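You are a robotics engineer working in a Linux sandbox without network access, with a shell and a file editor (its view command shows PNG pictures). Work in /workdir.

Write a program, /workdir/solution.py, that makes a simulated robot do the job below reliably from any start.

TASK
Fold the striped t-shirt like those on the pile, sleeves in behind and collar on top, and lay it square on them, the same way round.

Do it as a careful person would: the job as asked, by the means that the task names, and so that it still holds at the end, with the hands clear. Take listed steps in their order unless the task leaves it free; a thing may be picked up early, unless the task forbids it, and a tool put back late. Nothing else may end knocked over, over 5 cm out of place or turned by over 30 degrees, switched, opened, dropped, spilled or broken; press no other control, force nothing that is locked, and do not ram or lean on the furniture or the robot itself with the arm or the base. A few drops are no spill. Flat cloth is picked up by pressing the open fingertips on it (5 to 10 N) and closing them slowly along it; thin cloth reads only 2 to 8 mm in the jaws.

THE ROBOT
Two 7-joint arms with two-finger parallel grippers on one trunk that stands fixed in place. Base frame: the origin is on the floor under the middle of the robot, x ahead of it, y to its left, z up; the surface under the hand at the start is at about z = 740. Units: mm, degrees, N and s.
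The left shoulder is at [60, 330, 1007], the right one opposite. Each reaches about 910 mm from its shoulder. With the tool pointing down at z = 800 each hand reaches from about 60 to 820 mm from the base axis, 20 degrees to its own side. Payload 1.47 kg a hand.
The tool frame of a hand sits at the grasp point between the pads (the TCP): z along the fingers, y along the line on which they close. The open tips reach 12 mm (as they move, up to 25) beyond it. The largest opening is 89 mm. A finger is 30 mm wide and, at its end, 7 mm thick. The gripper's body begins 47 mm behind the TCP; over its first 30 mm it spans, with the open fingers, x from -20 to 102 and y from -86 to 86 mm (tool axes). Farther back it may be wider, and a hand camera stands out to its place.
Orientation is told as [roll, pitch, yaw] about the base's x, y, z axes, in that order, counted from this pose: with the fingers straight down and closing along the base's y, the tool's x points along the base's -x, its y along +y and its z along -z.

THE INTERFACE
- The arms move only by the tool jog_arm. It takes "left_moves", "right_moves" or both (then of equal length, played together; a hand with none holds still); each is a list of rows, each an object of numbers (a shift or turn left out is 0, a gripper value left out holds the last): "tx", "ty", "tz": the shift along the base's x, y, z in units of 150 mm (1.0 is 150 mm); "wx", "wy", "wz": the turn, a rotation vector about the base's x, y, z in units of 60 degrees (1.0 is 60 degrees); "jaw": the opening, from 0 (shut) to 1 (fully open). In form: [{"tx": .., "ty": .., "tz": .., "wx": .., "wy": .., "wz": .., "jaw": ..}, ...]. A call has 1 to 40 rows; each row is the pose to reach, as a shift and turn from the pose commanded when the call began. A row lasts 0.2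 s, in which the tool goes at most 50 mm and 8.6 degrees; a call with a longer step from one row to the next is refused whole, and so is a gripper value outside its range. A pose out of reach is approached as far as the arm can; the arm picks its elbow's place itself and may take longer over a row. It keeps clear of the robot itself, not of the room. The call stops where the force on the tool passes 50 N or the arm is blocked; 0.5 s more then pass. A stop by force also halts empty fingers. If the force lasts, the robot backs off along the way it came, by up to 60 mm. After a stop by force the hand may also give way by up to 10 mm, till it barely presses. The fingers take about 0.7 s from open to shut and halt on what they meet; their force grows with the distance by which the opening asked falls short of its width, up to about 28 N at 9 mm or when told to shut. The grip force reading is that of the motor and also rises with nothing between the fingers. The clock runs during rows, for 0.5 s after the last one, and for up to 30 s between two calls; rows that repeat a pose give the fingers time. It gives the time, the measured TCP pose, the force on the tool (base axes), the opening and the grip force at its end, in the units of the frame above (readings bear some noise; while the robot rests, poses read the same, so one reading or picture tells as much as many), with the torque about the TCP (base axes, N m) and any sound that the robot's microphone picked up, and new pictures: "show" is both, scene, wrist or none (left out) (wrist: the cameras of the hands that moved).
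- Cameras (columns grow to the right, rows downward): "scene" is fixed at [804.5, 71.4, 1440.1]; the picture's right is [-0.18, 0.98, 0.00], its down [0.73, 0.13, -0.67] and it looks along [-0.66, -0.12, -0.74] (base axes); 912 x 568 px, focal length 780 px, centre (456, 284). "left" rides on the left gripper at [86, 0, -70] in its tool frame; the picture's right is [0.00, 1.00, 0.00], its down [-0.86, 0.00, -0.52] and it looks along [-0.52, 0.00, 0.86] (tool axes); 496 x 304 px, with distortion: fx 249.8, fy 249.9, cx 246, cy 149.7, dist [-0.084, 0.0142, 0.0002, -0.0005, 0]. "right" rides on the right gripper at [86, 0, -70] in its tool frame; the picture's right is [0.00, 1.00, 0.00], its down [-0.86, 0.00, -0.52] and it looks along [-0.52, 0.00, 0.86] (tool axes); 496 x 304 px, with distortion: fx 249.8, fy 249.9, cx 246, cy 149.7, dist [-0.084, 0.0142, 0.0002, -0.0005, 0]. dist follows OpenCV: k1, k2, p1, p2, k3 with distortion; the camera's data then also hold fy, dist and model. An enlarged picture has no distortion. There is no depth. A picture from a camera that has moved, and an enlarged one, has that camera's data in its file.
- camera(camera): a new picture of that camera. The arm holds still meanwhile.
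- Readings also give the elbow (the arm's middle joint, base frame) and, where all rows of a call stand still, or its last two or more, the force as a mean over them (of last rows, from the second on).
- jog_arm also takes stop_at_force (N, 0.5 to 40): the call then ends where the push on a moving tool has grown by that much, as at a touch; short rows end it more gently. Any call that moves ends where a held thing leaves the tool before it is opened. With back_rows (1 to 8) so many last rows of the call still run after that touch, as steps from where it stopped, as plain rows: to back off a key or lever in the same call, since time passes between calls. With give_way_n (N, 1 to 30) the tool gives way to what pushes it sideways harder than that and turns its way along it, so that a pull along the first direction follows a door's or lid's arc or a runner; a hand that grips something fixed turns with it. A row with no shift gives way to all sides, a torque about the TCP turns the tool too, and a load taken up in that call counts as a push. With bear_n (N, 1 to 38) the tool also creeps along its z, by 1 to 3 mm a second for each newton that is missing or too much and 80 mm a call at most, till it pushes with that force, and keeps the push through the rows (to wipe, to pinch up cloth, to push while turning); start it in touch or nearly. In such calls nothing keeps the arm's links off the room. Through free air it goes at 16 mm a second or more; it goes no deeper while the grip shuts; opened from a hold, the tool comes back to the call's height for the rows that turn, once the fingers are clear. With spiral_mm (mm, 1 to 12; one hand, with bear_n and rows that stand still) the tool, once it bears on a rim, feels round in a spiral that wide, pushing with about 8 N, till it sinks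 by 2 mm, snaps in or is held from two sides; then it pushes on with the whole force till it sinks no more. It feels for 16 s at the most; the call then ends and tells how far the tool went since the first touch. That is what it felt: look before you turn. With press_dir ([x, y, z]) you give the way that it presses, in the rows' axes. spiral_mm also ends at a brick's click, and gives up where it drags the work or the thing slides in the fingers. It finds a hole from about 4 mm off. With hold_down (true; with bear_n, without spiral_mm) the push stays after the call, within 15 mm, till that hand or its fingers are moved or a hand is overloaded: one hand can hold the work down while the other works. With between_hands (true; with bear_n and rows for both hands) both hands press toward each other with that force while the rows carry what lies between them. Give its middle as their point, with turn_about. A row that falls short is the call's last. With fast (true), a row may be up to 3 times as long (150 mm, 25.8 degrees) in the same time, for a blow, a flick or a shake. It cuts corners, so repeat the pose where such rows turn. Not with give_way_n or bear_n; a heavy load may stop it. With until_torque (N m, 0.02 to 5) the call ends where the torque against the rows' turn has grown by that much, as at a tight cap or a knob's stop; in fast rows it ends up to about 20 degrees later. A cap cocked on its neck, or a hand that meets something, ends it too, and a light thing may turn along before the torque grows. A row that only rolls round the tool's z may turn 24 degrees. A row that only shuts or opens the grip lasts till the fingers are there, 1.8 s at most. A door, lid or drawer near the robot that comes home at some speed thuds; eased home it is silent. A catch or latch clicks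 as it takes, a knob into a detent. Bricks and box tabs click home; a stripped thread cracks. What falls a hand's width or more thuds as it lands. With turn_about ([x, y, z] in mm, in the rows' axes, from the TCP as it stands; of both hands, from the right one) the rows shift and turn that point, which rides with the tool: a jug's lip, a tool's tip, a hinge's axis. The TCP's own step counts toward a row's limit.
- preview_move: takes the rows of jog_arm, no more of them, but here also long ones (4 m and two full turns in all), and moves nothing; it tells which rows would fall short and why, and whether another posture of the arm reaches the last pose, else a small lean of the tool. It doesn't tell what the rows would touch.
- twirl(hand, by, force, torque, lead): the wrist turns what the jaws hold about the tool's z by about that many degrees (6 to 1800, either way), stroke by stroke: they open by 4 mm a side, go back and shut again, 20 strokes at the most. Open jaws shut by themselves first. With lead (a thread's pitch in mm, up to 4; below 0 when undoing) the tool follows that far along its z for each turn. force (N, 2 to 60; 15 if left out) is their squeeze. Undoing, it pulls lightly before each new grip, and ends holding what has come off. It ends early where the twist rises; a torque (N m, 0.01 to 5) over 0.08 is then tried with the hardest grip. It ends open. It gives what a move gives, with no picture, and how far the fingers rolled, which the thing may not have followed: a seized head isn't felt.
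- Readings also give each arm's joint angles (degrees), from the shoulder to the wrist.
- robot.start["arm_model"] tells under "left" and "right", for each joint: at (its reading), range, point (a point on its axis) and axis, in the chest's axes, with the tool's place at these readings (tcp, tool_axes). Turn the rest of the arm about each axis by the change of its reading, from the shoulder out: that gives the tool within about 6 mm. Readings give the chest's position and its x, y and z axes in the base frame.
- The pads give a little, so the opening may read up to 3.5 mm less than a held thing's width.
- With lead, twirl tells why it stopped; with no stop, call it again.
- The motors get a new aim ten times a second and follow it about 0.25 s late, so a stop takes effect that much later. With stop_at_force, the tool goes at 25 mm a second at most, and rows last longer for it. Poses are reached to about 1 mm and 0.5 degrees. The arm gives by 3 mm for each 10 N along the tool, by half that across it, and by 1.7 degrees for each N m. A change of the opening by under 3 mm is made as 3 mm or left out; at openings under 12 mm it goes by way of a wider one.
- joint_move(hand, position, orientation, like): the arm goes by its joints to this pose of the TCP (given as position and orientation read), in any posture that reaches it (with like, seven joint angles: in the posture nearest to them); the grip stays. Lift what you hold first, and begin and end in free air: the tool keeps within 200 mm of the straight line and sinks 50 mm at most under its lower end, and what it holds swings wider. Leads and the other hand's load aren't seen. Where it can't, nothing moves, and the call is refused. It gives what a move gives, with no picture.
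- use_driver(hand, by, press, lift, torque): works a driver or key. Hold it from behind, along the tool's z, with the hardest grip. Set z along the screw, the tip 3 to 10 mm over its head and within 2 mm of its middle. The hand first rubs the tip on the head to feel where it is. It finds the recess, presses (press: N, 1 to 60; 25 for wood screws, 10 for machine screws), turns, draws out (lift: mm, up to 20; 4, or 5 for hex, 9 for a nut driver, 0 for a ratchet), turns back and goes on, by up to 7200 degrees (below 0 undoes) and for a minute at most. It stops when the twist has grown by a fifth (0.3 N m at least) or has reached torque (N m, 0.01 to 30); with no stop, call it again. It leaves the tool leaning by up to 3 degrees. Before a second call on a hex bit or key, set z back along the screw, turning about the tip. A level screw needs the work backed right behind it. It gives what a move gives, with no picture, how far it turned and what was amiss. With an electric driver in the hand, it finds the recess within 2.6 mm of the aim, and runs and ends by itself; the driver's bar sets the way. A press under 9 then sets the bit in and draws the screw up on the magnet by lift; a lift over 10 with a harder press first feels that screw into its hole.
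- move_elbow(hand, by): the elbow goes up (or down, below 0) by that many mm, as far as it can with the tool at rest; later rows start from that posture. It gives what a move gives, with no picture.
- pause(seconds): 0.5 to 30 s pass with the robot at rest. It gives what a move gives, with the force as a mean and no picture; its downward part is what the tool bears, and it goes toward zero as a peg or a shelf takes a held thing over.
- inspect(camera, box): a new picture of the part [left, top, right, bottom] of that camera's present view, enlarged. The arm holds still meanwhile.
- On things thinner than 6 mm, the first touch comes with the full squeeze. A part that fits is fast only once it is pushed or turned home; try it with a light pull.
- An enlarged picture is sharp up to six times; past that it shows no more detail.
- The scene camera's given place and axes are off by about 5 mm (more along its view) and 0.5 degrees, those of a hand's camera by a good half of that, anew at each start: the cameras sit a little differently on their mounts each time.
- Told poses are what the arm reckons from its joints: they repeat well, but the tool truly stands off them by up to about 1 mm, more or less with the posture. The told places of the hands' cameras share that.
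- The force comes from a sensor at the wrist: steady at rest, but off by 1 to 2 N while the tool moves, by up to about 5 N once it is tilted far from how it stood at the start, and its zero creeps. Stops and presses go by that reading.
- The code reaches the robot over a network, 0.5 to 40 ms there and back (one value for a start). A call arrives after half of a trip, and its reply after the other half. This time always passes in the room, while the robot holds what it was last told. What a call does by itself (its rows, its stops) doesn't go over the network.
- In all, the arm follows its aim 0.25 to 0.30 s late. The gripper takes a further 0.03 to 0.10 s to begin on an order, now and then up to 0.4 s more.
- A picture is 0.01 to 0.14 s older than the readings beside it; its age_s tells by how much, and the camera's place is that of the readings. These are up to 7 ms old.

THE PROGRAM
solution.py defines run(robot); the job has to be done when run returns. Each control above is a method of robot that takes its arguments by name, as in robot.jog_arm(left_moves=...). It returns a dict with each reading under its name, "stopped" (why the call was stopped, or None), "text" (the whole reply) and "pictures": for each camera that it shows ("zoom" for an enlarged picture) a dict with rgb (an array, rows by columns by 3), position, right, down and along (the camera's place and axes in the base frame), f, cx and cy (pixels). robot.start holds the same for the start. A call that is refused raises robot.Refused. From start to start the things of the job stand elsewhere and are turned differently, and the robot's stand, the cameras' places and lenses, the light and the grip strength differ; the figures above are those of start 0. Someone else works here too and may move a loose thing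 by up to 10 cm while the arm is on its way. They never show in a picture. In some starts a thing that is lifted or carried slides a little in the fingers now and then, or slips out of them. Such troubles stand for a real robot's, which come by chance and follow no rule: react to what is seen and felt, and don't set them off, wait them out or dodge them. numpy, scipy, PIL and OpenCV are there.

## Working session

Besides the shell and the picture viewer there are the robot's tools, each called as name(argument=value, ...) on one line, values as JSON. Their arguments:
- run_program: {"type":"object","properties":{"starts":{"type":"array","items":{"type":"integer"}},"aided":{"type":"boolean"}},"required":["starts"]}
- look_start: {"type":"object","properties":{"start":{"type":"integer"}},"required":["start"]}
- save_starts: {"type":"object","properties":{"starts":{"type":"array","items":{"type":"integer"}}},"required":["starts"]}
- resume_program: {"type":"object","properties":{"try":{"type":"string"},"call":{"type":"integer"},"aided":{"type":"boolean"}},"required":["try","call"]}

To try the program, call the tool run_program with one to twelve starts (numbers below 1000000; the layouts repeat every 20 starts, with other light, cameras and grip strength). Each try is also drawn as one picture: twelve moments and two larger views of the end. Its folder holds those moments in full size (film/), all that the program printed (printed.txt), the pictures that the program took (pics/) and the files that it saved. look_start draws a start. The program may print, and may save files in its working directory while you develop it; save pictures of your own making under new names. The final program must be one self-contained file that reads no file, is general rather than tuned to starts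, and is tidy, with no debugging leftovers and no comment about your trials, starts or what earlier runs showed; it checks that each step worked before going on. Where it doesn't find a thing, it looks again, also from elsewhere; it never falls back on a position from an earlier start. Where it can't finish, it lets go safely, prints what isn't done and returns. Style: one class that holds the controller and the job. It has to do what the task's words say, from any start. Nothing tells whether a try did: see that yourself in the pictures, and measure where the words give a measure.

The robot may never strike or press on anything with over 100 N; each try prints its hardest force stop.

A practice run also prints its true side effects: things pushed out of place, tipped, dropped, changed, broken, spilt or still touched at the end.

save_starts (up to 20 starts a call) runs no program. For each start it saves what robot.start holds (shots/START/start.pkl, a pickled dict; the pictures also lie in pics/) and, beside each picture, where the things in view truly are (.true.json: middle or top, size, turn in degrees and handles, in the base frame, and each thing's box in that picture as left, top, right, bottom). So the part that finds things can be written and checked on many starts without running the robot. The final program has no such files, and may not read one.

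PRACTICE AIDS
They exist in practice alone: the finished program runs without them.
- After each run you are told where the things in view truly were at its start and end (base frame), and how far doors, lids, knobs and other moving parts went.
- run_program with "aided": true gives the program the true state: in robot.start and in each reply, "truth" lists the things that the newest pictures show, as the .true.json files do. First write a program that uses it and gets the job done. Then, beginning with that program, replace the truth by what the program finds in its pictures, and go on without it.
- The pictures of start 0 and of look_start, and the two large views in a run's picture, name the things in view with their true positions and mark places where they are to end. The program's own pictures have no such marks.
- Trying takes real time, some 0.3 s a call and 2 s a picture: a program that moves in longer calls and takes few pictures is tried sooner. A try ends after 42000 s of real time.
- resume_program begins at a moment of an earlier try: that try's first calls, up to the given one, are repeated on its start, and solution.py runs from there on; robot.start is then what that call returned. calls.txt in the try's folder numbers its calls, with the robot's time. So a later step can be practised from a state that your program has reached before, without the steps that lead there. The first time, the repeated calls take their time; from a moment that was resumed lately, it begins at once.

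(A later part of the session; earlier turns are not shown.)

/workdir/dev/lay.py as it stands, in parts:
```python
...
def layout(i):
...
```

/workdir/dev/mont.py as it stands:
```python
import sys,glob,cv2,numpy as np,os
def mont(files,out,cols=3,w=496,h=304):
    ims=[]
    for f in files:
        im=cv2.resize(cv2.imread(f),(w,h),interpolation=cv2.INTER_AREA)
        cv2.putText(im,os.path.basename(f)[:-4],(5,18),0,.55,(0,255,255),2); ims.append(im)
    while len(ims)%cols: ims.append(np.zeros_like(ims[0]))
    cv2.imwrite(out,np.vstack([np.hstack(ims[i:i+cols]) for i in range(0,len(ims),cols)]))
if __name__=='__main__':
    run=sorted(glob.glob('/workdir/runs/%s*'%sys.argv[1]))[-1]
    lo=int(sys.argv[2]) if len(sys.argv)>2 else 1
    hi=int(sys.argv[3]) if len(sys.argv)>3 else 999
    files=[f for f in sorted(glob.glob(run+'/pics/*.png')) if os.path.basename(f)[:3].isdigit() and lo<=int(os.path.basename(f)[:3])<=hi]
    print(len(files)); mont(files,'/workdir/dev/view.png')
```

resume_program(try="010_start18", call=47, aided=true)

```text
start 18: the program ran to its end; ended at 100 s after 24 calls; force stops 0; side effects: none; picture: runs/011_start18/film.png
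truly, at the start (base frame, mm): striped t-shirt middle [450.0, 54.0, 742.0], its own corners (two of the hem, then the upper outer ends) [[253.0, 164.0, 742.0], [287.0, -103.0, 744.0], [564.0, -143.0, 743.0], [511.0, 272.0, 743.0]], the middle of its top edge [610.0, 74.0, 742.0], 100% lying open; folded striped t-shirt middle [444.0, -358.0, 770.0], turned -93.0 degrees; folded striped t-shirt middle [452.0, -358.0, 750.0], turned -95.0 degrees
truly, at the end (base frame, mm): striped t-shirt middle [439.0, -255.0, 775.0], its own corners (two of the hem, then the upper outer ends) [[511.0, -264.0, 784.0], [514.0, -211.0, 753.0], [475.0, -263.0, 762.0], [466.0, -284.0, 790.0]], the middle of its top edge [516.0, -280.0, 778.0], 18% lying open; folded striped t-shirt middle [444.0, -359.0, 770.0], turned -92.0 degrees; folded striped t-shirt middle [452.0, -359.0, 750.0], turned -95.0 degrees
] gap 56.4 0.1
      r [432.3, -45.3, 779.9] [-37.6, 0.2, -178.9] F [-0.3, -0.1, 1.5] gap 56.1 0.4
[{'name': 'striped t-shirt', 'centre': [423.0, 14.0, 754.0], 'top_z': 778.0, 'own_corners': [[494.0, 83.0, 748.0], [493.0, -33.0, 760.0], [461.0, 30.0, 749.0], [451.0, 55.0, 752.0]], 'lies_open': 0.3, 'neck': [513.0, 10.0, 742.0]}]
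shut       t=89.9 real=134 stop=None
      l [430.0, 89.7, 769.0] [38.6, 0.1, -179.1] F [1.0, -6.3, 4.1] gap 9.3 28.4
      r [433.1, -65.1, 767.4] [-38.6, 0.0, -178.8] F [0.2, 6.2, 4.1] gap 7.5 5.9
[{'name': 'striped t-shirt', 'centre': [423.0, 22.0, 751.0], 'top_z': 780.0, 'own_corners': [[493.0, 88.0, 749.0], [487.0, -26.0, 757.0], [457.0, 45.0, 752.0], [451.0, 65.0, 744.0]], 'lies_open': 0.29, 'neck': [508.0, 20.0, 744.0]}]
NOTE ['stopped in row 4 (right hand): the held thing left the tool; the commanded pose is now the measured one']
lift       t=91.0 real=169 stop=stopped in row 4 (right hand): the held thing left the tool; the commanded pose is now the measured one
      l [431.2, 97.8, 822.0] [37.6, 0.3, -178.9] F [0.5, 0.4, 0.1] gap 8.4 28.4
      r [433.6, -74.3, 821.6] [-37.8, 0.2, -179.4] F [-1.1, -0.3, 0.8] gap 0.0 20.1
[{'name': 'striped t-shirt', 'centre': [423.0, 41.0, 776.0], 'top_z': 833.0, 'own_corners': [[494.0, 99.0, 801.0], [494.0, 1.0, 757.0], [460.0, 58.0, 778.0], [452.0, 75.0, 794.0]], 'lies_open': 0.26, 'neck': [506.0, 53.0, 761.0]}]
carry      t=94.0 real=242 stop=None
      l [449.0, -276.1, 811.4] [38.5, 0.1, 177.1] F [-0.5, 2.4, 6.4] gap 8.4 27.8
      r [440.5, -442.1, 807.6] [-38.1, 0.1, 177.1] F [0.1, 0.0, 1.8] gap 0.0 20.4
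[{'name': 'striped t-shirt', 'centre': [442.0, -266.0, 779.0], 'top_z': 831.0, 'own_corners': [[512.0, -283.0, 798.0], [515.0, -220.0, 744.0], [479.0, -268.0, 770.0], [468.0, -300.0, 786.0]], 'lies_open': 0.19, 'neck': [513.0, -281.0, 782.0]}]
off        t=96.8 real=300 stop=None
      l [450.0, -224.9, 878.3] [37.5, -0.1, 176.8] F [0.0, 0.3, -0.8] gap 34.5 0.0
      r [435.7, -488.7, 879.8] [-37.9, -0.1, 177.0] F [-0.4, 0.0, 1.4] gap 33.6 0.0
go         t=99.8 real=316 stop=None
      l [429.8, 110.4, 990.5] [0.0, 0.0, -179.7] F [0.0, 0.2, 0.1] gap 88.8 0.0
      r [504.3, -362.1, 999.4] [-0.3, 0.2, 176.6] F [0.3, -0.1, -0.3] gap 88.5 0.1
[{'name': 'striped t-shirt', 'centre': [439.0, -255.0, 775.0], 'top_z': 818.0, 'own_corners': [[511.0, -264.0, 784.0], [514.0, -211.0, 753.0], [475.0, -263.0, 762.0], [466.0, -284.0, 790.0]], 'lies_open': 0.18, 'neck': [516.0, -280.0, 778.0]}]
```

```bash
cd /workdir; python3 dev/mont.py 011 63; tail -26 runs/011*/calls.txt | tr '\n' ';'; cut -c1-230 runs/011*/printed.txt | head -32
```

```text
15
46 79.9 s camera;47 79.9 s camera;48 81.6 s jog_arm;49 83.0 s jog_arm;50 85.0 s jog_arm;51 86.2 s jog_arm;52 86.2 s camera;53 87.7 s jog_arm;54 87.7 s camera;55 87.7 s camera;56 87.7 s camera;57 89.9 s jog_arm;58 89.9 s camera;59 89.9 s camera;60 91.0 s jog_arm;61 91.1 s camera;62 91.1 s camera;63 91.1 s camera;64 94.0 s jog_arm;65 94.0 s camera;66 94.0 s camera;67 94.0 s camera;68 96.8 s jog_arm;69 99.8 s jog_arm;70 99.8 s camera;71 99.8 s camera;go         t=81.6 real=4 stop=None
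      l [429.5, 182.1, 869.5] [-0.1, 0.0, -90.2] F [0.1, 0.3, -0.2] gap 53.7 0.1
      r [434.6, -157.4, 870.6] [-0.1, 0.2, 89.7] F [0.0, 0.4, 0.4] gap 52.8 0.1
spin       t=83.0 real=7 stop=None
      l [429.0, 182.2, 869.6] [0.0, 0.1, 179.5] F [-0.4, -0.1, -0.3] gap 53.7 0.1
      r [435.0, -157.5, 870.2] [0.0, -0.2, -179.9] F [0.0, 0.3, -0.1] gap 52.8 0.0
beside     t=85.0 real=12 stop=None
      l [430.8, 108.7, 785.0] [38.0, -0.4, -178.6] F [0.1, -0.3, -0.5] gap 56.4 0.2
      r [432.8, -84.5, 784.8] [-38.2, -0.2, -179.3] F [-0.6, -0.7, 1.9] gap 56.1 0.0
low        t=86.2 real=16 stop=None
      l [430.1, 108.2, 779.1] [37.9, -0.4, -179.1] F [0.4, -0.1, -0.2] gap 56.4 0.1
      r [434.6, -84.4, 779.3] [-38.1, -0.1, -178.8] F [-0.1, -0.2, 1.6] gap 56.1 0.0
[{'name': 'striped t-shirt', 'centre': [423.0, 12.0, 753.0], 'top_z': 774.0, 'own_corners': [[497.0, 81.0, 748.0], [494.0, -37.0, 760.0], [461.0, 28.0, 749.0], [451.0, 55.0, 751.0]], 'lies_open': 0.32, 'neck': [512.0, 9.0, 743.0]}
slide      t=87.7 real=35 stop=None
      l [431.2, 69.1, 779.1] [38.1, 0.3, -179.1] F [0.2, 0.1, -0.4] gap 56.4 0.1
      r [432.3, -45.3, 779.9] [-37.6, 0.2, -178.9] F [-0.3, -0.1, 1.5] gap 56.1 0.4
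[{'name': 'striped t-shirt', 'centre': [423.0, 14.0, 754.0], 'top_z': 778.0, 'own_corners': [[494.0, 83.0, 748.0], [493.0, -33.0, 760.0], [461.0, 30.0, 749.0], [451.0, 55.0, 752.0]], 'lies_open': 0.3, 'neck': [513.0, 10.0, 742.0]}
shut       t=89.9 real=134 stop=None
      l [430.0, 89.7, 769.0] [38.6, 0.1, -179.1] F [1.0, -6.3, 4.1] gap 9.3 28.4
      r [433.1, -65.1, 767.4] [-38.6, 0.0, -178.8] F [0.2, 6.2, 4.1] gap 7.5 5.9
[{'name': 'striped t-shirt', 'centre': [423.0, 22.0, 751.0], 'top_z': 780.0, 'own_corners': [[493.0, 88.0, 749.0], [487.0, -26.0, 757.0], [457.0, 45.0, 752.0], [451.0, 65.0, 744.0]], 'lies_open': 0.29, 'neck': [508.0, 20.0, 744.0]
NOTE ['stopped in row 4 (right hand): the held thing left the tool; the commanded pose is now the measured one']
lift       t=91.0 real=169 stop=stopped in row 4 (right hand): the held thing left the tool; the commanded pose is now the measured one
      l [431.2, 97.8, 822.0] [37.6, 0.3, -178.9] F [0.5, 0.4, 0.1] gap 8.4 28.4
      r [433.6, -74.3, 821.6] [-37.8, 0.2, -179.4] F [-1.1, -0.3, 0.8] gap 0.0 20.1
[{'name': 'striped t-shirt', 'centre': [423.0, 41.0, 776.0], 'top_z': 833.0, 'own_corners': [[494.0, 99.0, 801.0], [494.0, 1.0, 757.0], [460.0, 58.0, 778.0], [452.0, 75.0, 794.0]], 'lies_open': 0.26, 'neck': [506.0, 53.0, 761.0]}]
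carry      t=94.0 real=242 stop=None
      l [449.0, -276.1, 811.4] [38.5, 0.1, 177.1] F [-0.5, 2.4, 6.4] gap 8.4 27.8
      r [440.5, -442.1, 807.6] [-38.1, 0.1, 177.1] F [0.1, 0.0, 1.8] gap 0.0 20.4
[{'name': 'striped t-shirt', 'centre': [442.0, -266.0, 779.0], 'top_z': 831.0, 'own_corners': [[512.0, -283.0, 798.0], [515.0, -220.0, 744.0], [479.0, -268.0, 770.0], [468.0, -300.0, 786.0]], 'lies_open': 0.19, 'neck': [513.0, -28
off        t=96.8 real=300 stop=None
      l [450.0, -224.9, 878.3] [37.5, -0.1, 176.8] F [0.0, 0.3, -0.8] gap 34.5 0.0
```

View /workdir/dev/view.png

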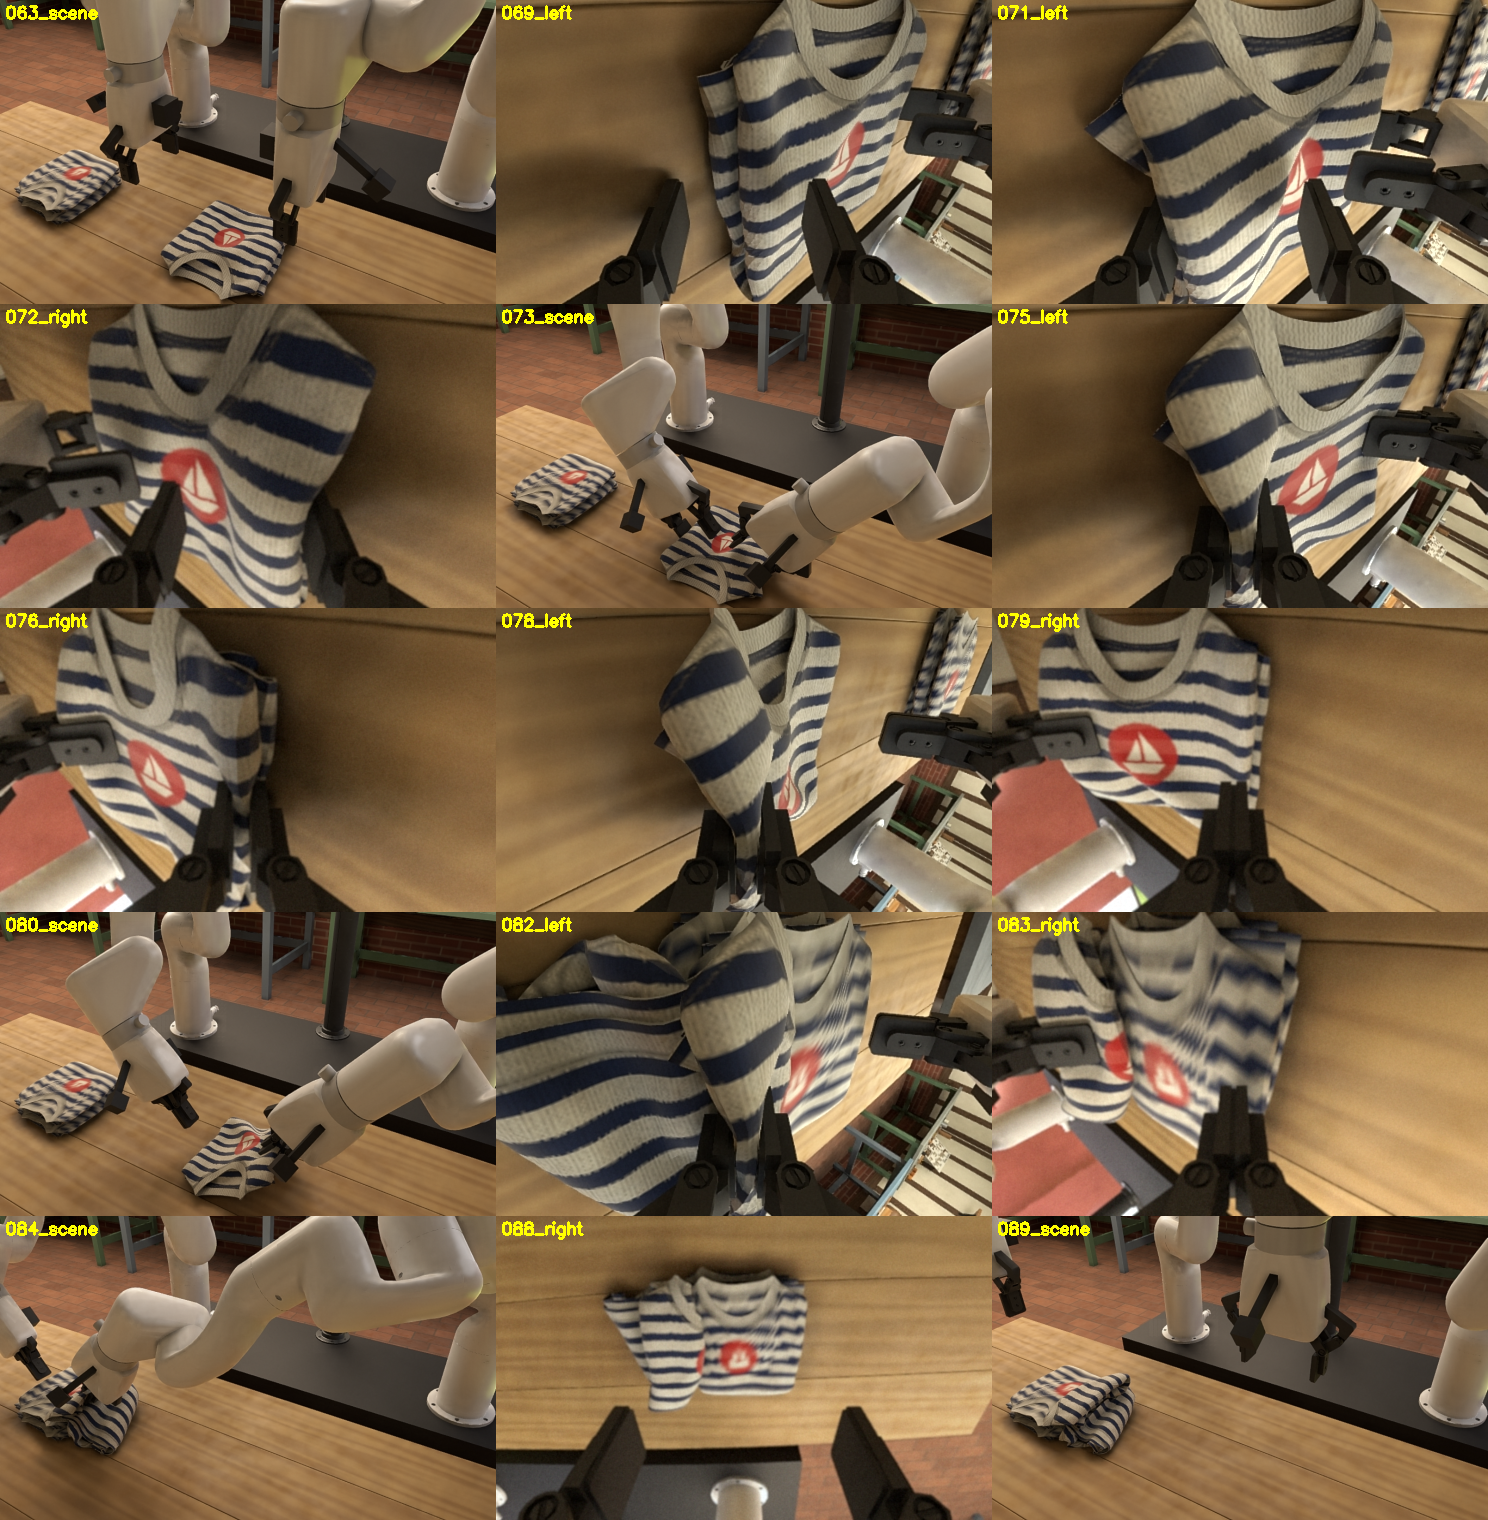

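```bash
cd /workdir; ls; ls runs dev; cat dev/lib.py; cat dev/mk.sh
```

```text
dev
pics
runs
shots
solution.py
start0
dev:
e1.py
e2.py
e3.py
e4.py
e5.py
e6.py
e7.py
e8.py
k2.py
kin.py
lay.py
lib.py
m0.png
m1.png
m2.png
m3.png
mk.sh
mont.py
rect.py
view.png

runs:
002_start1
003_start0
004_start18
005_start18
006_start18
007_start18
008_start18
009_start18
010_start18
011_start18
import time
import numpy as np, cv2
from scipy.spatial.transform import Rotation as Rot, Slerp
R0=Rot.from_matrix(np.diag([-1.,1.,-1.]))
H=('left','right')
def ori(yaw=0,pitch=0,roll=0):
    """yaw about base z; pitch/roll about the hand's own (yawed) y/x axes"""
    return Rot.from_euler('xyz',[roll,pitch,yaw],degrees=True)
class C:
    def __init__(s,robot):
        s.r=robot; s.last=robot.start; s.p={}; s.q={}; s.jaw={}; s.n=0
        s.sync(); s.t0=time.time()
        for h in H: s.jaw[h]=min(1,s.last[h+'_finger_gap']/89) if s.last[h+'_finger_gap']>9 else 0.
    def sync(s,hands=H):
        for h in hands:
            s.p[h]=np.array(s.last[h+'_position'],float)
            s.q[h]=Rot.from_euler('xyz',s.last[h+'_orientation'],degrees=True)
    def log(s,tag):
        l=s.last
        print('%-10s t=%.1f real=%.0f stop=%s'%(tag,l['t'],time.time()-s.t0,l['stopped']))
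        for h in H: print('     ',h[0],l[h+'_position'],l[h+'_orientation'],'F',l[h+'_wrist_force'],'gap',l[h+'_finger_gap'],l[h+'_gripper_force'])
    def play(s,paths,tag='',**kw):
        """paths: hand -> list of (pos, rot, jaw)"""
        n=len(next(iter(paths.values())))
        for a in range(0,n,40):
            args={}
            for h,path in paths.items():
                rows=[]
                for p,q,j in path[a:a+40]:
                    d=(np.array(p)-s.p[h])/150; w=np.degrees((q*s.q[h].inv()).as_rotvec())/60
                    row=dict(tx=d[0],ty=d[1],tz=d[2],wx=w[0],wy=w[1],wz=w[2])
                    if j is not None: row['jaw']=j; s.jaw[h]=j
                    rows.append({k:float(v) for k,v in row.items()})
                args[h+'_moves']=rows
            s.last=s.r.jog_arm(**args,**kw)
            for h,path in paths.items():
                s.p[h]=np.array(path[a:a+40][-1][0],float); s.q[h]=path[a:a+40][-1][1]
            if s.last['stopped'] or 'bear_n' in kw:
                s.sync(paths.keys())
            note=[l for l in s.last['text'].split('\n') if not l.startswith(('t:','left_','right_','chest','left joints','right joints','pictures'))]
            if note: print('NOTE',note)
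            for h in paths:
                e=np.linalg.norm(s.p[h]-s.last[h+'_position']); w=np.degrees((s.q[h].inv()*Rot.from_euler('xyz',s.last[h+'_orientation'],degrees=True)).magnitude())
                if e>7 or w>2.5:
                    print('SHORT',h,round(e,1),round(w,1)); s.last['stopped']=s.last['stopped'] or 'short'
                s.sync([h]); f=s.last[h+'_wrist_force'][2]
                if f>2.5: s.p[h][2]-=.4*f
            if s.last['stopped']: break
        s.log(tag); return s.last
    def lines(s,ways,step=40,turn=8,minrows=1):
        """ways: list of dict hand -> (pos, rot, jaw), optional 'step','rows'"""
        hands=[h for h in H if any(h in w for w in ways)]
        cur={h:(s.p[h],s.q[h],s.jaw[h]) for h in hands}; out={h:[] for h in hands}
        for w in ways:
            tgt={}
            for h in hands:
                t=tuple(w.get(h,()))+(None,None,None)
                tgt[h]=tuple(cur[h][i] if t[i] is None else t[i] for i in range(3))
            n=w.get('rows',minrows)
            for h in hands:
                n=max(n,np.linalg.norm(np.array(tgt[h][0])-cur[h][0])/w.get('step',step),np.degrees((tgt[h][1]*cur[h][1].inv()).magnitude())/turn)
            n=int(np.ceil(n-1e-6))
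            for h in hands:
                dq=(tgt[h][1]*cur[h][1].inv()).as_rotvec()
                for i in range(1,n+1):
                    f=i/n
                    out[h].append((cur[h][0]+f*(np.array(tgt[h][0])-cur[h][0]),Rot.from_rotvec(dq*f)*cur[h][1],None if tgt[h][2]==cur[h][2] else cur[h][2]+f*(tgt[h][2]-cur[h][2])))
                cur[h]=(np.array(tgt[h][0],float),tgt[h][1],tgt[h][2])
        return out
    def go(s,*ways,tag='go',step=40,**kw):
        return s.play(s.lines(ways,step),tag,**kw)
    def zoom(s,cam,box=None):
        if box is None: box=[0,0,912,568] if cam=='scene' else [0,0,496,304]
        r=s.r.inspect(camera=cam,box=box); print('zoom',cam,r['pictures']['zoom']['rgb'].shape,'real=%.0f'%(time.time()-s.t0))
        if 'truth' in r: print([ {k:v for k,v in t.items() if k!='box'} for t in r['truth'] if t['name']=='striped t-shirt'] if isinstance(r['truth'],list) else r['truth'])
        return r['pictures']['zoom']
def shirt_frame(truth):
    t=[t for t in truth if t['name']=='striped t-shirt'][0]
    c=np.array(t['own_corners']); hem=(c[0]+c[1])[:2]/2; d=np.array(t['neck'][:2])-hem; a=np.arctan2(d[1],d[0])
    U=np.array([np.cos(a),np.sin(a),0]); V=np.array([-np.sin(a),np.cos(a),0]); O=np.array([*hem,740.])
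    return (lambda u,v,z=0: O+u*U+v*V+[0,0,z]),np.degrees(a)
def pics(c,*cams):
    for k in cams:
        r=c.r.camera(camera=k)
    if 'truth' in r: print([ {k:v for k,v in t.items() if k not in('box','corners')} for t in r['truth'] if t['name']=='striped t-shirt'])
def tip(p,q,j=None):
    """TCP pose that puts the fingertips at p"""
    return (np.array(p,float)+q.apply([0,0,25.]),q,j)
def pinch(c,tg,w=40,force=7,clear=8):
    """tg: hand -> (tip point, rot)"""
    c.go({h:tip(p+[0,0,45],q,w/89) for h,(p,q) in tg.items()},{**{h:tip(p+[0,0,clear],q) for h,(p,q) in tg.items()},'step':25},tag='over')
    ways=[{**{h:tip(p+[0,0,2],q) for h,(p,q) in tg.items()},'rows':2},dict(rows=2)]
    for k,g in enumerate([x for x in (50,40,30,22,14) if x<w-4]+[0]):
        ways.append({h:tip(p+[0,0,2+.15*(k%2==0)],q,g/89) for h,(p,q) in tg.items()})
    ways.append(dict(rows=1))
    return c.go(*ways,bear_n=force,tag='pinch')
def sidefold(c,P,a,sg,vf,extra,us=(298,22),top=125,tilt=35,look=False):
    hs=('left','right') if sg>0 else ('right','left')
    q=ori(a)
    pinch(c,{h:(P(u,sg*vf),q) for h,u in zip(hs,us)})
    def W(v,z,t=0,j=None,**k):
        return {**{h:tip(P(u,sg*v,z),ori(a,0,-sg*t),j) for h,u in zip(hs,us)},**k}
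    c.go(W(vf-5,15),W(vf-top+10,top),step=25,tag='up')
    if look: pics(c,'left','right')
    c.go(W(vf-top+18,top-10),W(vf-25+extra,32,tilt),W(vf+extra,11,tilt),step=20,tag='down')
    if look: pics(c,'left','right')
    c.go(W(vf+extra,15,tilt,18/89),W(vf+extra+2,15,tilt),W(vf+extra+30,25,tilt),W(vf+extra+50,80,tilt),step=20,tag='off')
def survey(c,P,a,u=120,v=0,z=300):
    c.go(dict(left=(P(u,v+300,z),ori(a),1),right=(P(u,v,z),ori(a),1)),step=48,tag='survey')
    pics(c,'right','scene')
def frame(x,y,deg):
    a=np.radians(deg); U=np.array([np.cos(a),np.sin(a),0]); V=np.array([-np.sin(a),np.cos(a),0]); O=np.array([x,y,740.])
    return (lambda u,v,z=0: O+u*U+v*V+[0,0,z]),deg
def tr(c,cam='left'):
    r=c.r.camera(camera=cam)
    for t in r['truth']:
        if t['name']=='striped t-shirt': print('   TRUE',t['own_corners'],'neck',t['neck'],'top',t['top_z'],'open',t['lies_open'])

def spin(c,yaws,tag='spin'):
    """yaws: hand -> degrees to turn about base z"""
    n=int(np.ceil(max(abs(y) for y in yaws.values())/23))
    return c.play({h:[(c.p[h],ori(y*(i+1)/n)*c.q[h],None) for i in range(n)] for h,y in yaws.items()},tag)
def preview(c,*ways):
    paths=c.lines(ways,step=1000,turn=45); args={}
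    for h,path in paths.items():
        args[h+'_moves']=[dict(zip(('tx','ty','tz','wx','wy','wz'),map(float,[*((p-c.p[h])/150),*(np.degrees((q*c.q[h].inv()).as_rotvec())/60)]))) for p,q,j in path]
    r=c.r.preview_move(**args); print('PREVIEW',r['text'][:600], list(r.keys()))
#!/bin/bash
cat /workdir/dev/lib.py /workdir/dev/$1 > /workdir/solution.py
```

```bash
cd /workdir/dev; for f in e3.py e4.py e5.py e7.py e8.py; do echo "=== $f"; cat $f; done; cat lay.py; cat rect.py; cat mont.py
```

```text
=== e3.py
def run(robot):
    c=C(robot)
    P,a=shirt_frame(robot.start['truth'])
    sidefold(c,P,a,1,84,30)
    survey(c,P,a,v=40)
    t=[t for t in robot.camera(camera='right')['truth'] if t['name']=='striped t-shirt'][0]
    k=np.array(t['own_corners'][1]); V=P(0,1)-P(0,0); sh=(k-P(0,-134.5))@V
    print('shift',sh)
    P2=lambda u,v,z=0:P(u,v+sh,z)
    c.go(dict(left=(P2(22,60,200),ori(a),.45),right=(P2(298,-150,200),ori(a),.45)),step=48)
    sidefold(c,P2,a,-1,84,8,look=True)
    survey(c,P2,a)
=== e4.py
def run(robot):
    c=C(robot)
    P0,a=frame(270,30.5,7.3)
    P=lambda u,v,z=0:P0(u,v+50.4,z)
    sg=-1; hs=('right','left'); us=(298,22); vf=84; extra=8; tilt=33
    def W(s,z,t=0,j=None,**k):
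        return {**{h:tip(P(u,sg*(vf-149+s),z),ori(a,0,-sg*t),j) for h,u in zip(hs,us)},**k}
    c.go(W(146,15),W(120,60),W(85,112),step=25,tag='up'); tr(c,'right')
    c.go(W(62,142),step=25,tag='up'); tr(c,'right')
    c.go(W(25,145,10),step=20,tag='in'); tr(c,'right'); tr(c,'left')
    c.go(W(42,115,15),step=20,tag='dn'); tr(c,'right')
    c.go(W(124+extra,34,tilt),W(149+extra,13,tilt),step=20,tag='down'); tr(c,'left')
    c.go(W(149+extra,16,tilt,18/89),W(151+extra,16,tilt),W(179+extra,25,tilt),W(199+extra,80,tilt),step=20,tag='off')
    survey(c,P,a,u=60)
=== e5.py
def run(robot):
    c=C(robot)
    P,a=frame(267,59,7)
    c.go(dict(left=(P(172,170,200),ori(a),.45),right=(P(172,-170,200),ori(a),.45)),step=48)
    spin(c,dict(left=270,right=-270))
    print(c.last['text'])
    S=dict(left=1,right=-1)
    Q=lambda h,t=0,lean=0: ori(a)*ori(0,-t)*ori(0,0,-S[h]*lean)*ori(-90*S[h])
    for v,lean in ((50,0),(56,0),(62,0),(50,8),(56,8)):
        print(v,lean); preview(c,{h:tip(P(172,S[h]*v,5),Q(h,0,lean)) for h in H})
    v,lean=56,5
    pinch(c,{h:(P(172,S[h]*v,0),Q(h,0,lean)) for h in H},w=50,clear=15)
    pics(c,'left','right')
    def W(u,z,t=0,j=None,dv=0,**k): return {**{h:tip(P(u,S[h]*v+dv,z),Q(h,t,lean),j) for h in H},**k}
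    c.go(W(172,20),W(190,100),W(240,175,10,dv=-30),step=25,tag='up'); pics(c,'left','right','scene')
    c.go(W(235,160,15,dv=-30),W(90,45,30,dv=-30),W(55,18,30,dv=-30),step=20,tag='down'); pics(c,'left','scene')
    c.go(W(55,21,30,28/89,dv=-30),W(53,21,30,dv=-30),W(25,30,30,dv=-30),W(5,90,20,dv=-30),step=20,tag='off')
    c.go(dict(left=(P(130,80,170),Q('left'),1),right=(P(130,-140,170),Q('right'),1)),step=45); pics(c,'left','right','scene')
=== e7.py
def run(robot):
    c=C(robot)
    for h in H: c.p[h][2]-=3
    P,a=frame(267,59,7)
    S=dict(left=1,right=-1)
    Q=lambda h,t=0,lean=0,a=a: ori(a)*ori(0,-t)*ori(0,0,-S[h]*lean)*ori(-90*S[h])
    v,lean=56,5
    def W(u,z,t=0,j=None,F=P,a=a,**k): return {**{h:tip(F(u,S[h]*v,z),Q(h,t,lean,a),j) for h in H},**k}
    G,b=frame(450,10,0); k=dict(F=G,a=b)
    c.go(W(172,20),W(180,100),W(195,175),W(115,175,8,**k),step=30,tag='up'); tr(c)
    c.go(W(105,150,8,**k),W(20,85,8,**k),W(-60,40,8,**k),W(-80,24,8,**k),step=22,tag='down'); pics(c,'left','right','scene')
    c.go(W(-82,26,8,36/89,**k),W(-88,30,8,**k),W(-100,70,8,**k),W(-90,130,0,**k),step=20,tag='off')
    c.go(dict(left=(G(0,130,160),Q('left',a=0),1),right=(G(0,-130,160),Q('right',a=0),1)),step=45); pics(c,'left','right','scene')
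    c.go(dict(left=(G(0,190,60),Q('left',0,20,a=0),1),right=(G(0,-190,120),Q('right',0,20,a=0),1)),step=45); c.zoom('left',[140,40,356,200])
=== e8.py
def run(robot):
    c=C(robot)
    S=dict(left=1,right=-1)
    P,a=frame(432,12,1); G,b=frame(444,-358,-3)
    c.go(dict(left=(P(0,170,130),ori(-90),.6),right=(P(0,-170,130),ori(90),.6)),step=45)
    spin(c,dict(left=-90,right=90))
    th=38; w=56
    def Q(h,a,t): return ori(a)*ori(0,0,-S[h]*t)*ori(180)
    def low(h,F,a,v,z,g,t=th):
        "pose with the lower fingertip's inner edge at v,z"
        q=Q(h,a,t); d=ori(a).apply([0,-S[h]*np.cos(np.radians(t)),np.sin(np.radians(t))])
        ext=np.interp(g,[0,27,54,89],[24.5,25.2,22.5,12.4])
        return (F(0,S[h]*v,z)+d*g/2+q.apply([0,0,ext]),q,g/89)
    def W(v,z,g,t=th,F=P,a=a,**k): return {**{h:low(h,F,a,v,z,g,t) for h in H},**k}
    z0=7*np.sin(np.radians(th))
    c.go(W(105,50,w),W(105,z0+6,w),step=30,tag='beside')
    c.go(W(105,z0+.5,w),dict(rows=1),step=5,tag='low'); pics(c,'left')
    c.go(W(66,z0+.5,w),step=8,tag='slide'); pics(c,'left','right','scene')
    c.go(*[W(66,z0+1+.2*(i%2),g) for i,g in enumerate((48,40,32,24,16))],W(66,z0+3,0),dict(rows=2),tag='shut'); pics(c,'left','right')
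    c.go(W(68,80,0),step=20,tag='lift'); pics(c,'left','right','scene')
    c.go(W(68,80,0,F=G,a=b),W(68,48,0,F=G,a=b),step=35,tag='carry'); pics(c,'left','right','scene')
    c.go(W(68,48,30,F=G,a=b,rows=3),W(100,46,34,F=G,a=b),W(130,110,34,F=G,a=b),step=15,tag='off')
    c.go(dict(left=(P(0,100,250),ori(180),1),right=(G(60,0,260),ori(180+b),1)),step=45); pics(c,'right','scene')
import json,numpy as np
def layout(i):
    th={}
    for c in ['scene','left','right']:
        for t in json.load(open(f'/workdir/shots/{i}/pics/000_{c}.true.json'))['things']:
            th[(t['name'],t['centre'][2])]=t
    s=[t for t in th.values() if t['name']=='striped t-shirt'][0]
    c=np.array(s['own_corners']); hem=(c[0]+c[1])/2; d=np.array(s['neck'])-hem
    p=th[('folded striped t-shirt',770.)]
    return (hem[0],hem[1],np.degrees(np.arctan2(d[1],d[0]))),(p['centre'][0],p['centre'][1],p['yaw']+90)
def frame(x,y,deg):
    a=np.radians(deg); U=np.array([np.cos(a),np.sin(a),0]); V=np.array([-np.sin(a),np.cos(a),0]); O=np.array([x,y,740.])
    return (lambda u,v,z=0: O+u*U+v*V+[0,0,z]),deg
import json,sys,glob,cv2,numpy as np,os
def load(f):
    c=json.load(open(f[:-4]+'.json')); c['rgb']=cv2.imread(f)[:,:,::-1]; return c
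def project(c,P):
    d=P-np.array(c['position']); z=d@np.array(c['along']); z=np.where(z>1,z,np.nan)
    x=d@np.array(c['right'])/z; y=d@np.array(c['down'])/z
    if 'dist' in c:
        k1,k2,p1,p2,k3=c['dist']; r=x*x+y*y; g=1+k1*r+k2*r*r+k3*r**3
        x,y=x*g+2*p1*x*y+p2*(r+2*x*x),y*g+p1*(r+2*y*y)+2*p2*x*y
    return c['cx']+c['f']*x,c['cy']+c.get('fy',c['f'])*y
def top(c,z,x0,x1,y0,y1,s=1.5,grid=True):
    X,Y=np.meshgrid(np.arange(x1,x0,-1/s),np.arange(y1,y0,-1/s),indexing='ij')
    u,v=project(c,np.stack([X,Y,np.full_like(X,z)],-1))
    im=cv2.remap(np.ascontiguousarray(c['rgb'][:,:,::-1]),np.nan_to_num(u,nan=-9).astype('f4'),np.nan_to_num(v,nan=-9).astype('f4'),cv2.INTER_CUBIC)
    if grid:
        for x in range(int(x0//50+1)*50,int(x1),50):
            r=int((x1-x)*s); cv2.putText(im,str(x),(0,r),0,.4,(0,255,255),1); im[r,::4]=(0,255,0)
        for y in range(int(y0//50+1)*50,int(y1),50):
            k=int((y1-y)*s); cv2.putText(im,str(y),(k,10),0,.4,(0,255,255),1); im[::4,k]=(0,255,0)
    return im
if __name__=='__main__':
    run=sorted(glob.glob('/workdir/runs/%s*'%sys.argv[1]))[-1]
    z,x0,x1,y0,y1=map(float,sys.argv[2:7])
    ims=[top(load(glob.glob(run+'/pics/%03d_*.png'%int(n))[0]),z,x0,x1,y0,y1) for n in sys.argv[7:]]
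    cv2.imwrite('/workdir/dev/view.png',np.hstack(ims))
import sys,glob,cv2,numpy as np,os
def mont(files,out,cols=3,w=496,h=304):
    ims=[]
    for f in files:
        im=cv2.resize(cv2.imread(f),(w,h),interpolation=cv2.INTER_AREA)
        cv2.putText(im,os.path.basename(f)[:-4],(5,18),0,.55,(0,255,255),2); ims.append(im)
    while len(ims)%cols: ims.append(np.zeros_like(ims[0]))
    cv2.imwrite(out,np.vstack([np.hstack(ims[i:i+cols]) for i in range(0,len(ims),cols)]))
if __name__=='__main__':
    run=sorted(glob.glob('/workdir/runs/%s*'%sys.argv[1]))[-1]
    lo=int(sys.argv[2]) if len(sys.argv)>2 else 1
    hi=int(sys.argv[3]) if len(sys.argv)>3 else 999
    files=[f for f in sorted(glob.glob(run+'/pics/*.png')) if os.path.basename(f)[:3].isdigit() and lo<=int(os.path.basename(f)[:3])<=hi]
    print(len(files)); mont(files,'/workdir/dev/view.png')
```

View /workdir/start0/pics/000_scene.png

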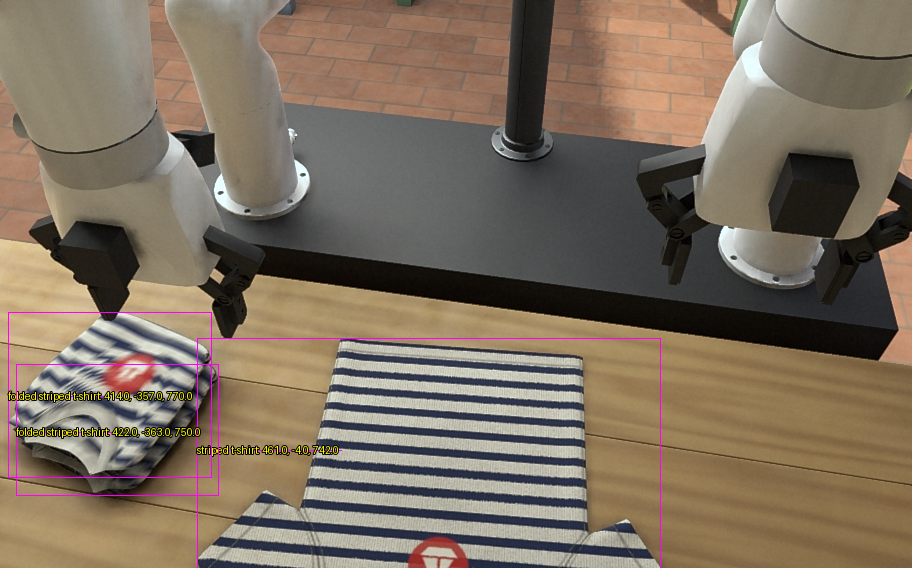

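```bash
cd /workdir; python3 dev/mont.py 010; ls runs/010_start18 runs/010_start18/pics; cat dev/k2.py; cat dev/kin.py; python3 -c "
import sys; sys.path.insert(0,'dev')
from lay import *
for i in range(20): print(i,np.round(layout(i)[0],0),np.round(layout(i)[1],0))"
```

```text
8
runs/010_start18:
calls.txt
film
film.png
pics
printed.txt
solution.py

runs/010_start18/pics:
051_left.json
051_left.png
054_left.json
054_left.png
055_right.json
055_right.png
056_scene.json
056_scene.png
059_left.json
059_left.png
060_right.json
060_right.png
061_scene.json
061_scene.png
063_zoom.json
063_zoom.png
import sys; sys.path.insert(0,'/workdir/dev')
from kin import *; from lay import *
np.set_printoptions(precision=0,suppress=True,linewidth=200)
def pose(h,G,b,u,z,t,lean,v=58):
    S=1 if h=='left' else -1
    q=ori(b)*ori(0,-t)*ori(0,0,-S*lean)*ori(90*S)
    return G(u,S*v,z)-q.as_matrix()@R0@np.array([-15,0,24.5]),q
def slack(h,p,q):
    sh=np.array([60,330*(1 if h=='left' else -1),1007]); z=q.apply([0,0,-1.]); c=p-247*z-sh
    al=c@z; return 649-np.hypot(al,np.linalg.norm(c-al*z)-76)
for i in range(20):
    G,b=frame(*layout(i)[1])
    print(i,layout(i)[1],[[round(slack('left',*pose('left',G,b,70,205,t,l))) for t in (0,20,35,50)] for l in (30,40)],'end',[round(slack('left',*pose('left',G,b,-70,60,t,40))) for t in (0,20,35)],
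     ik('left',*pose('left',G,b,-70,60,25,40),[60,50,0,70,0,50,-50])[0], ik('right',*pose('right',G,b,-70,60,25,40),[-30,10,0,140,90,50,-90])[0])
import pickle,numpy as np
from scipy.spatial.transform import Rotation as Rot
from scipy.optimize import least_squares
M=pickle.load(open('/workdir/shots/0/start.pkl','rb'))['arm_model']
R0=np.diag([-1.,1.,-1.])
def ori(yaw=0,pitch=0,roll=0): return Rot.from_euler('xyz',[roll,pitch,yaw],degrees=True)
def fk(h,q):
    m=M[h]; R=np.eye(3); t=np.zeros(3); pts=[]
    for i in range(7):
        p=np.array(m['point'][i]); pts.append(R@p+t+[0,0,1007])
        Ri=Rot.from_rotvec(np.radians(q[i]-m['at'][i])*np.array(m['axis'][i])).as_matrix()
        t=t+R@(p-Ri@p); R=R@Ri
    return R@m['tcp']+t+[0,0,1007],R@np.array(m['tool_axes']).T,pts
def ik(h,p,rot,q0,j3=0):
    Rt=rot.as_matrix()@R0
    def f(q):
        P,R,_=fk(h,q); return np.r_[P-p,200*Rot.from_matrix(R@Rt.T).as_rotvec(),.02*(q[2]-j3)]
    r=least_squares(f,q0); return r.x,np.linalg.norm(r.fun[:6])
if __name__=='__main__':
    print(fk('left',[-122.6, 24.8, 138.8, 139.7, -18.4, 60.6, 125.2])[:2],fk('right',[-21.1, 1.2, 52.8, 120.7, -1.3, 58.5, 115.2])[0])
    np.set_printoptions(precision=0,suppress=True)
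    for x,y,z,t in [(440,56,765,0),(600,56,940,10),(600,56,940,30),(420,56,780,0),(420,56,780,15),(420,56,780,30),(350,56,780,30),(480,56,780,30)]:
        for j3 in (-30,0,30):
            q,e=ik('left',np.array([x,y,z]),ori(0,-t)*ori(0,0,-5)*ori(-90),[35,20,0,130,0,50,130],j3); print(x,y,z,t,q,round(e,1),fk('left',q)[2][3])
0 [280. -22.   6.] [ 414. -357.  -14.]
1 [362. -64.   3.] [ 512. -404.  -19.]
2 [321.  -2.  10.] [ 350. -336.    0.]
3 [295.  32.  10.] [ 538. -367.  -26.]
4 [270.  25.  15.] [ 397. -356.   -5.]
5 [290.  30.  -2.] [ 434. -376.   12.]
6 [286.  -6.   6.] [ 404. -352.  -12.]
7 [339.  -2.  -7.] [ 420. -390.    2.]
8 [288. 138.  -5.] [ 370. -228.  -32.]
9 [275.  10.  -1.] [ 411. -368.   -2.]
10 [266. 135.  10.] [ 512. -229.    5.]
11 [270.  38.   2.] [ 453. -364.    0.]
12 [306.  13.   9.] [ 517. -367.   -7.]
13 [338.  -8.   7.] [ 437. -376.    0.]
14 [272.   4.  13.] [ 366. -347.  -35.]
15 [306.  62.   6.] [ 433. -292.   11.]
16 [316. -10.   7.] [ 379. -311.  -25.]
17 [294.  -6.   9.] [ 482. -309.  -18.]
18 [270.  30.   7.] [ 444. -358.   -3.]
19 [288. -28.  -3.] [ 354. -413.   10.]
```

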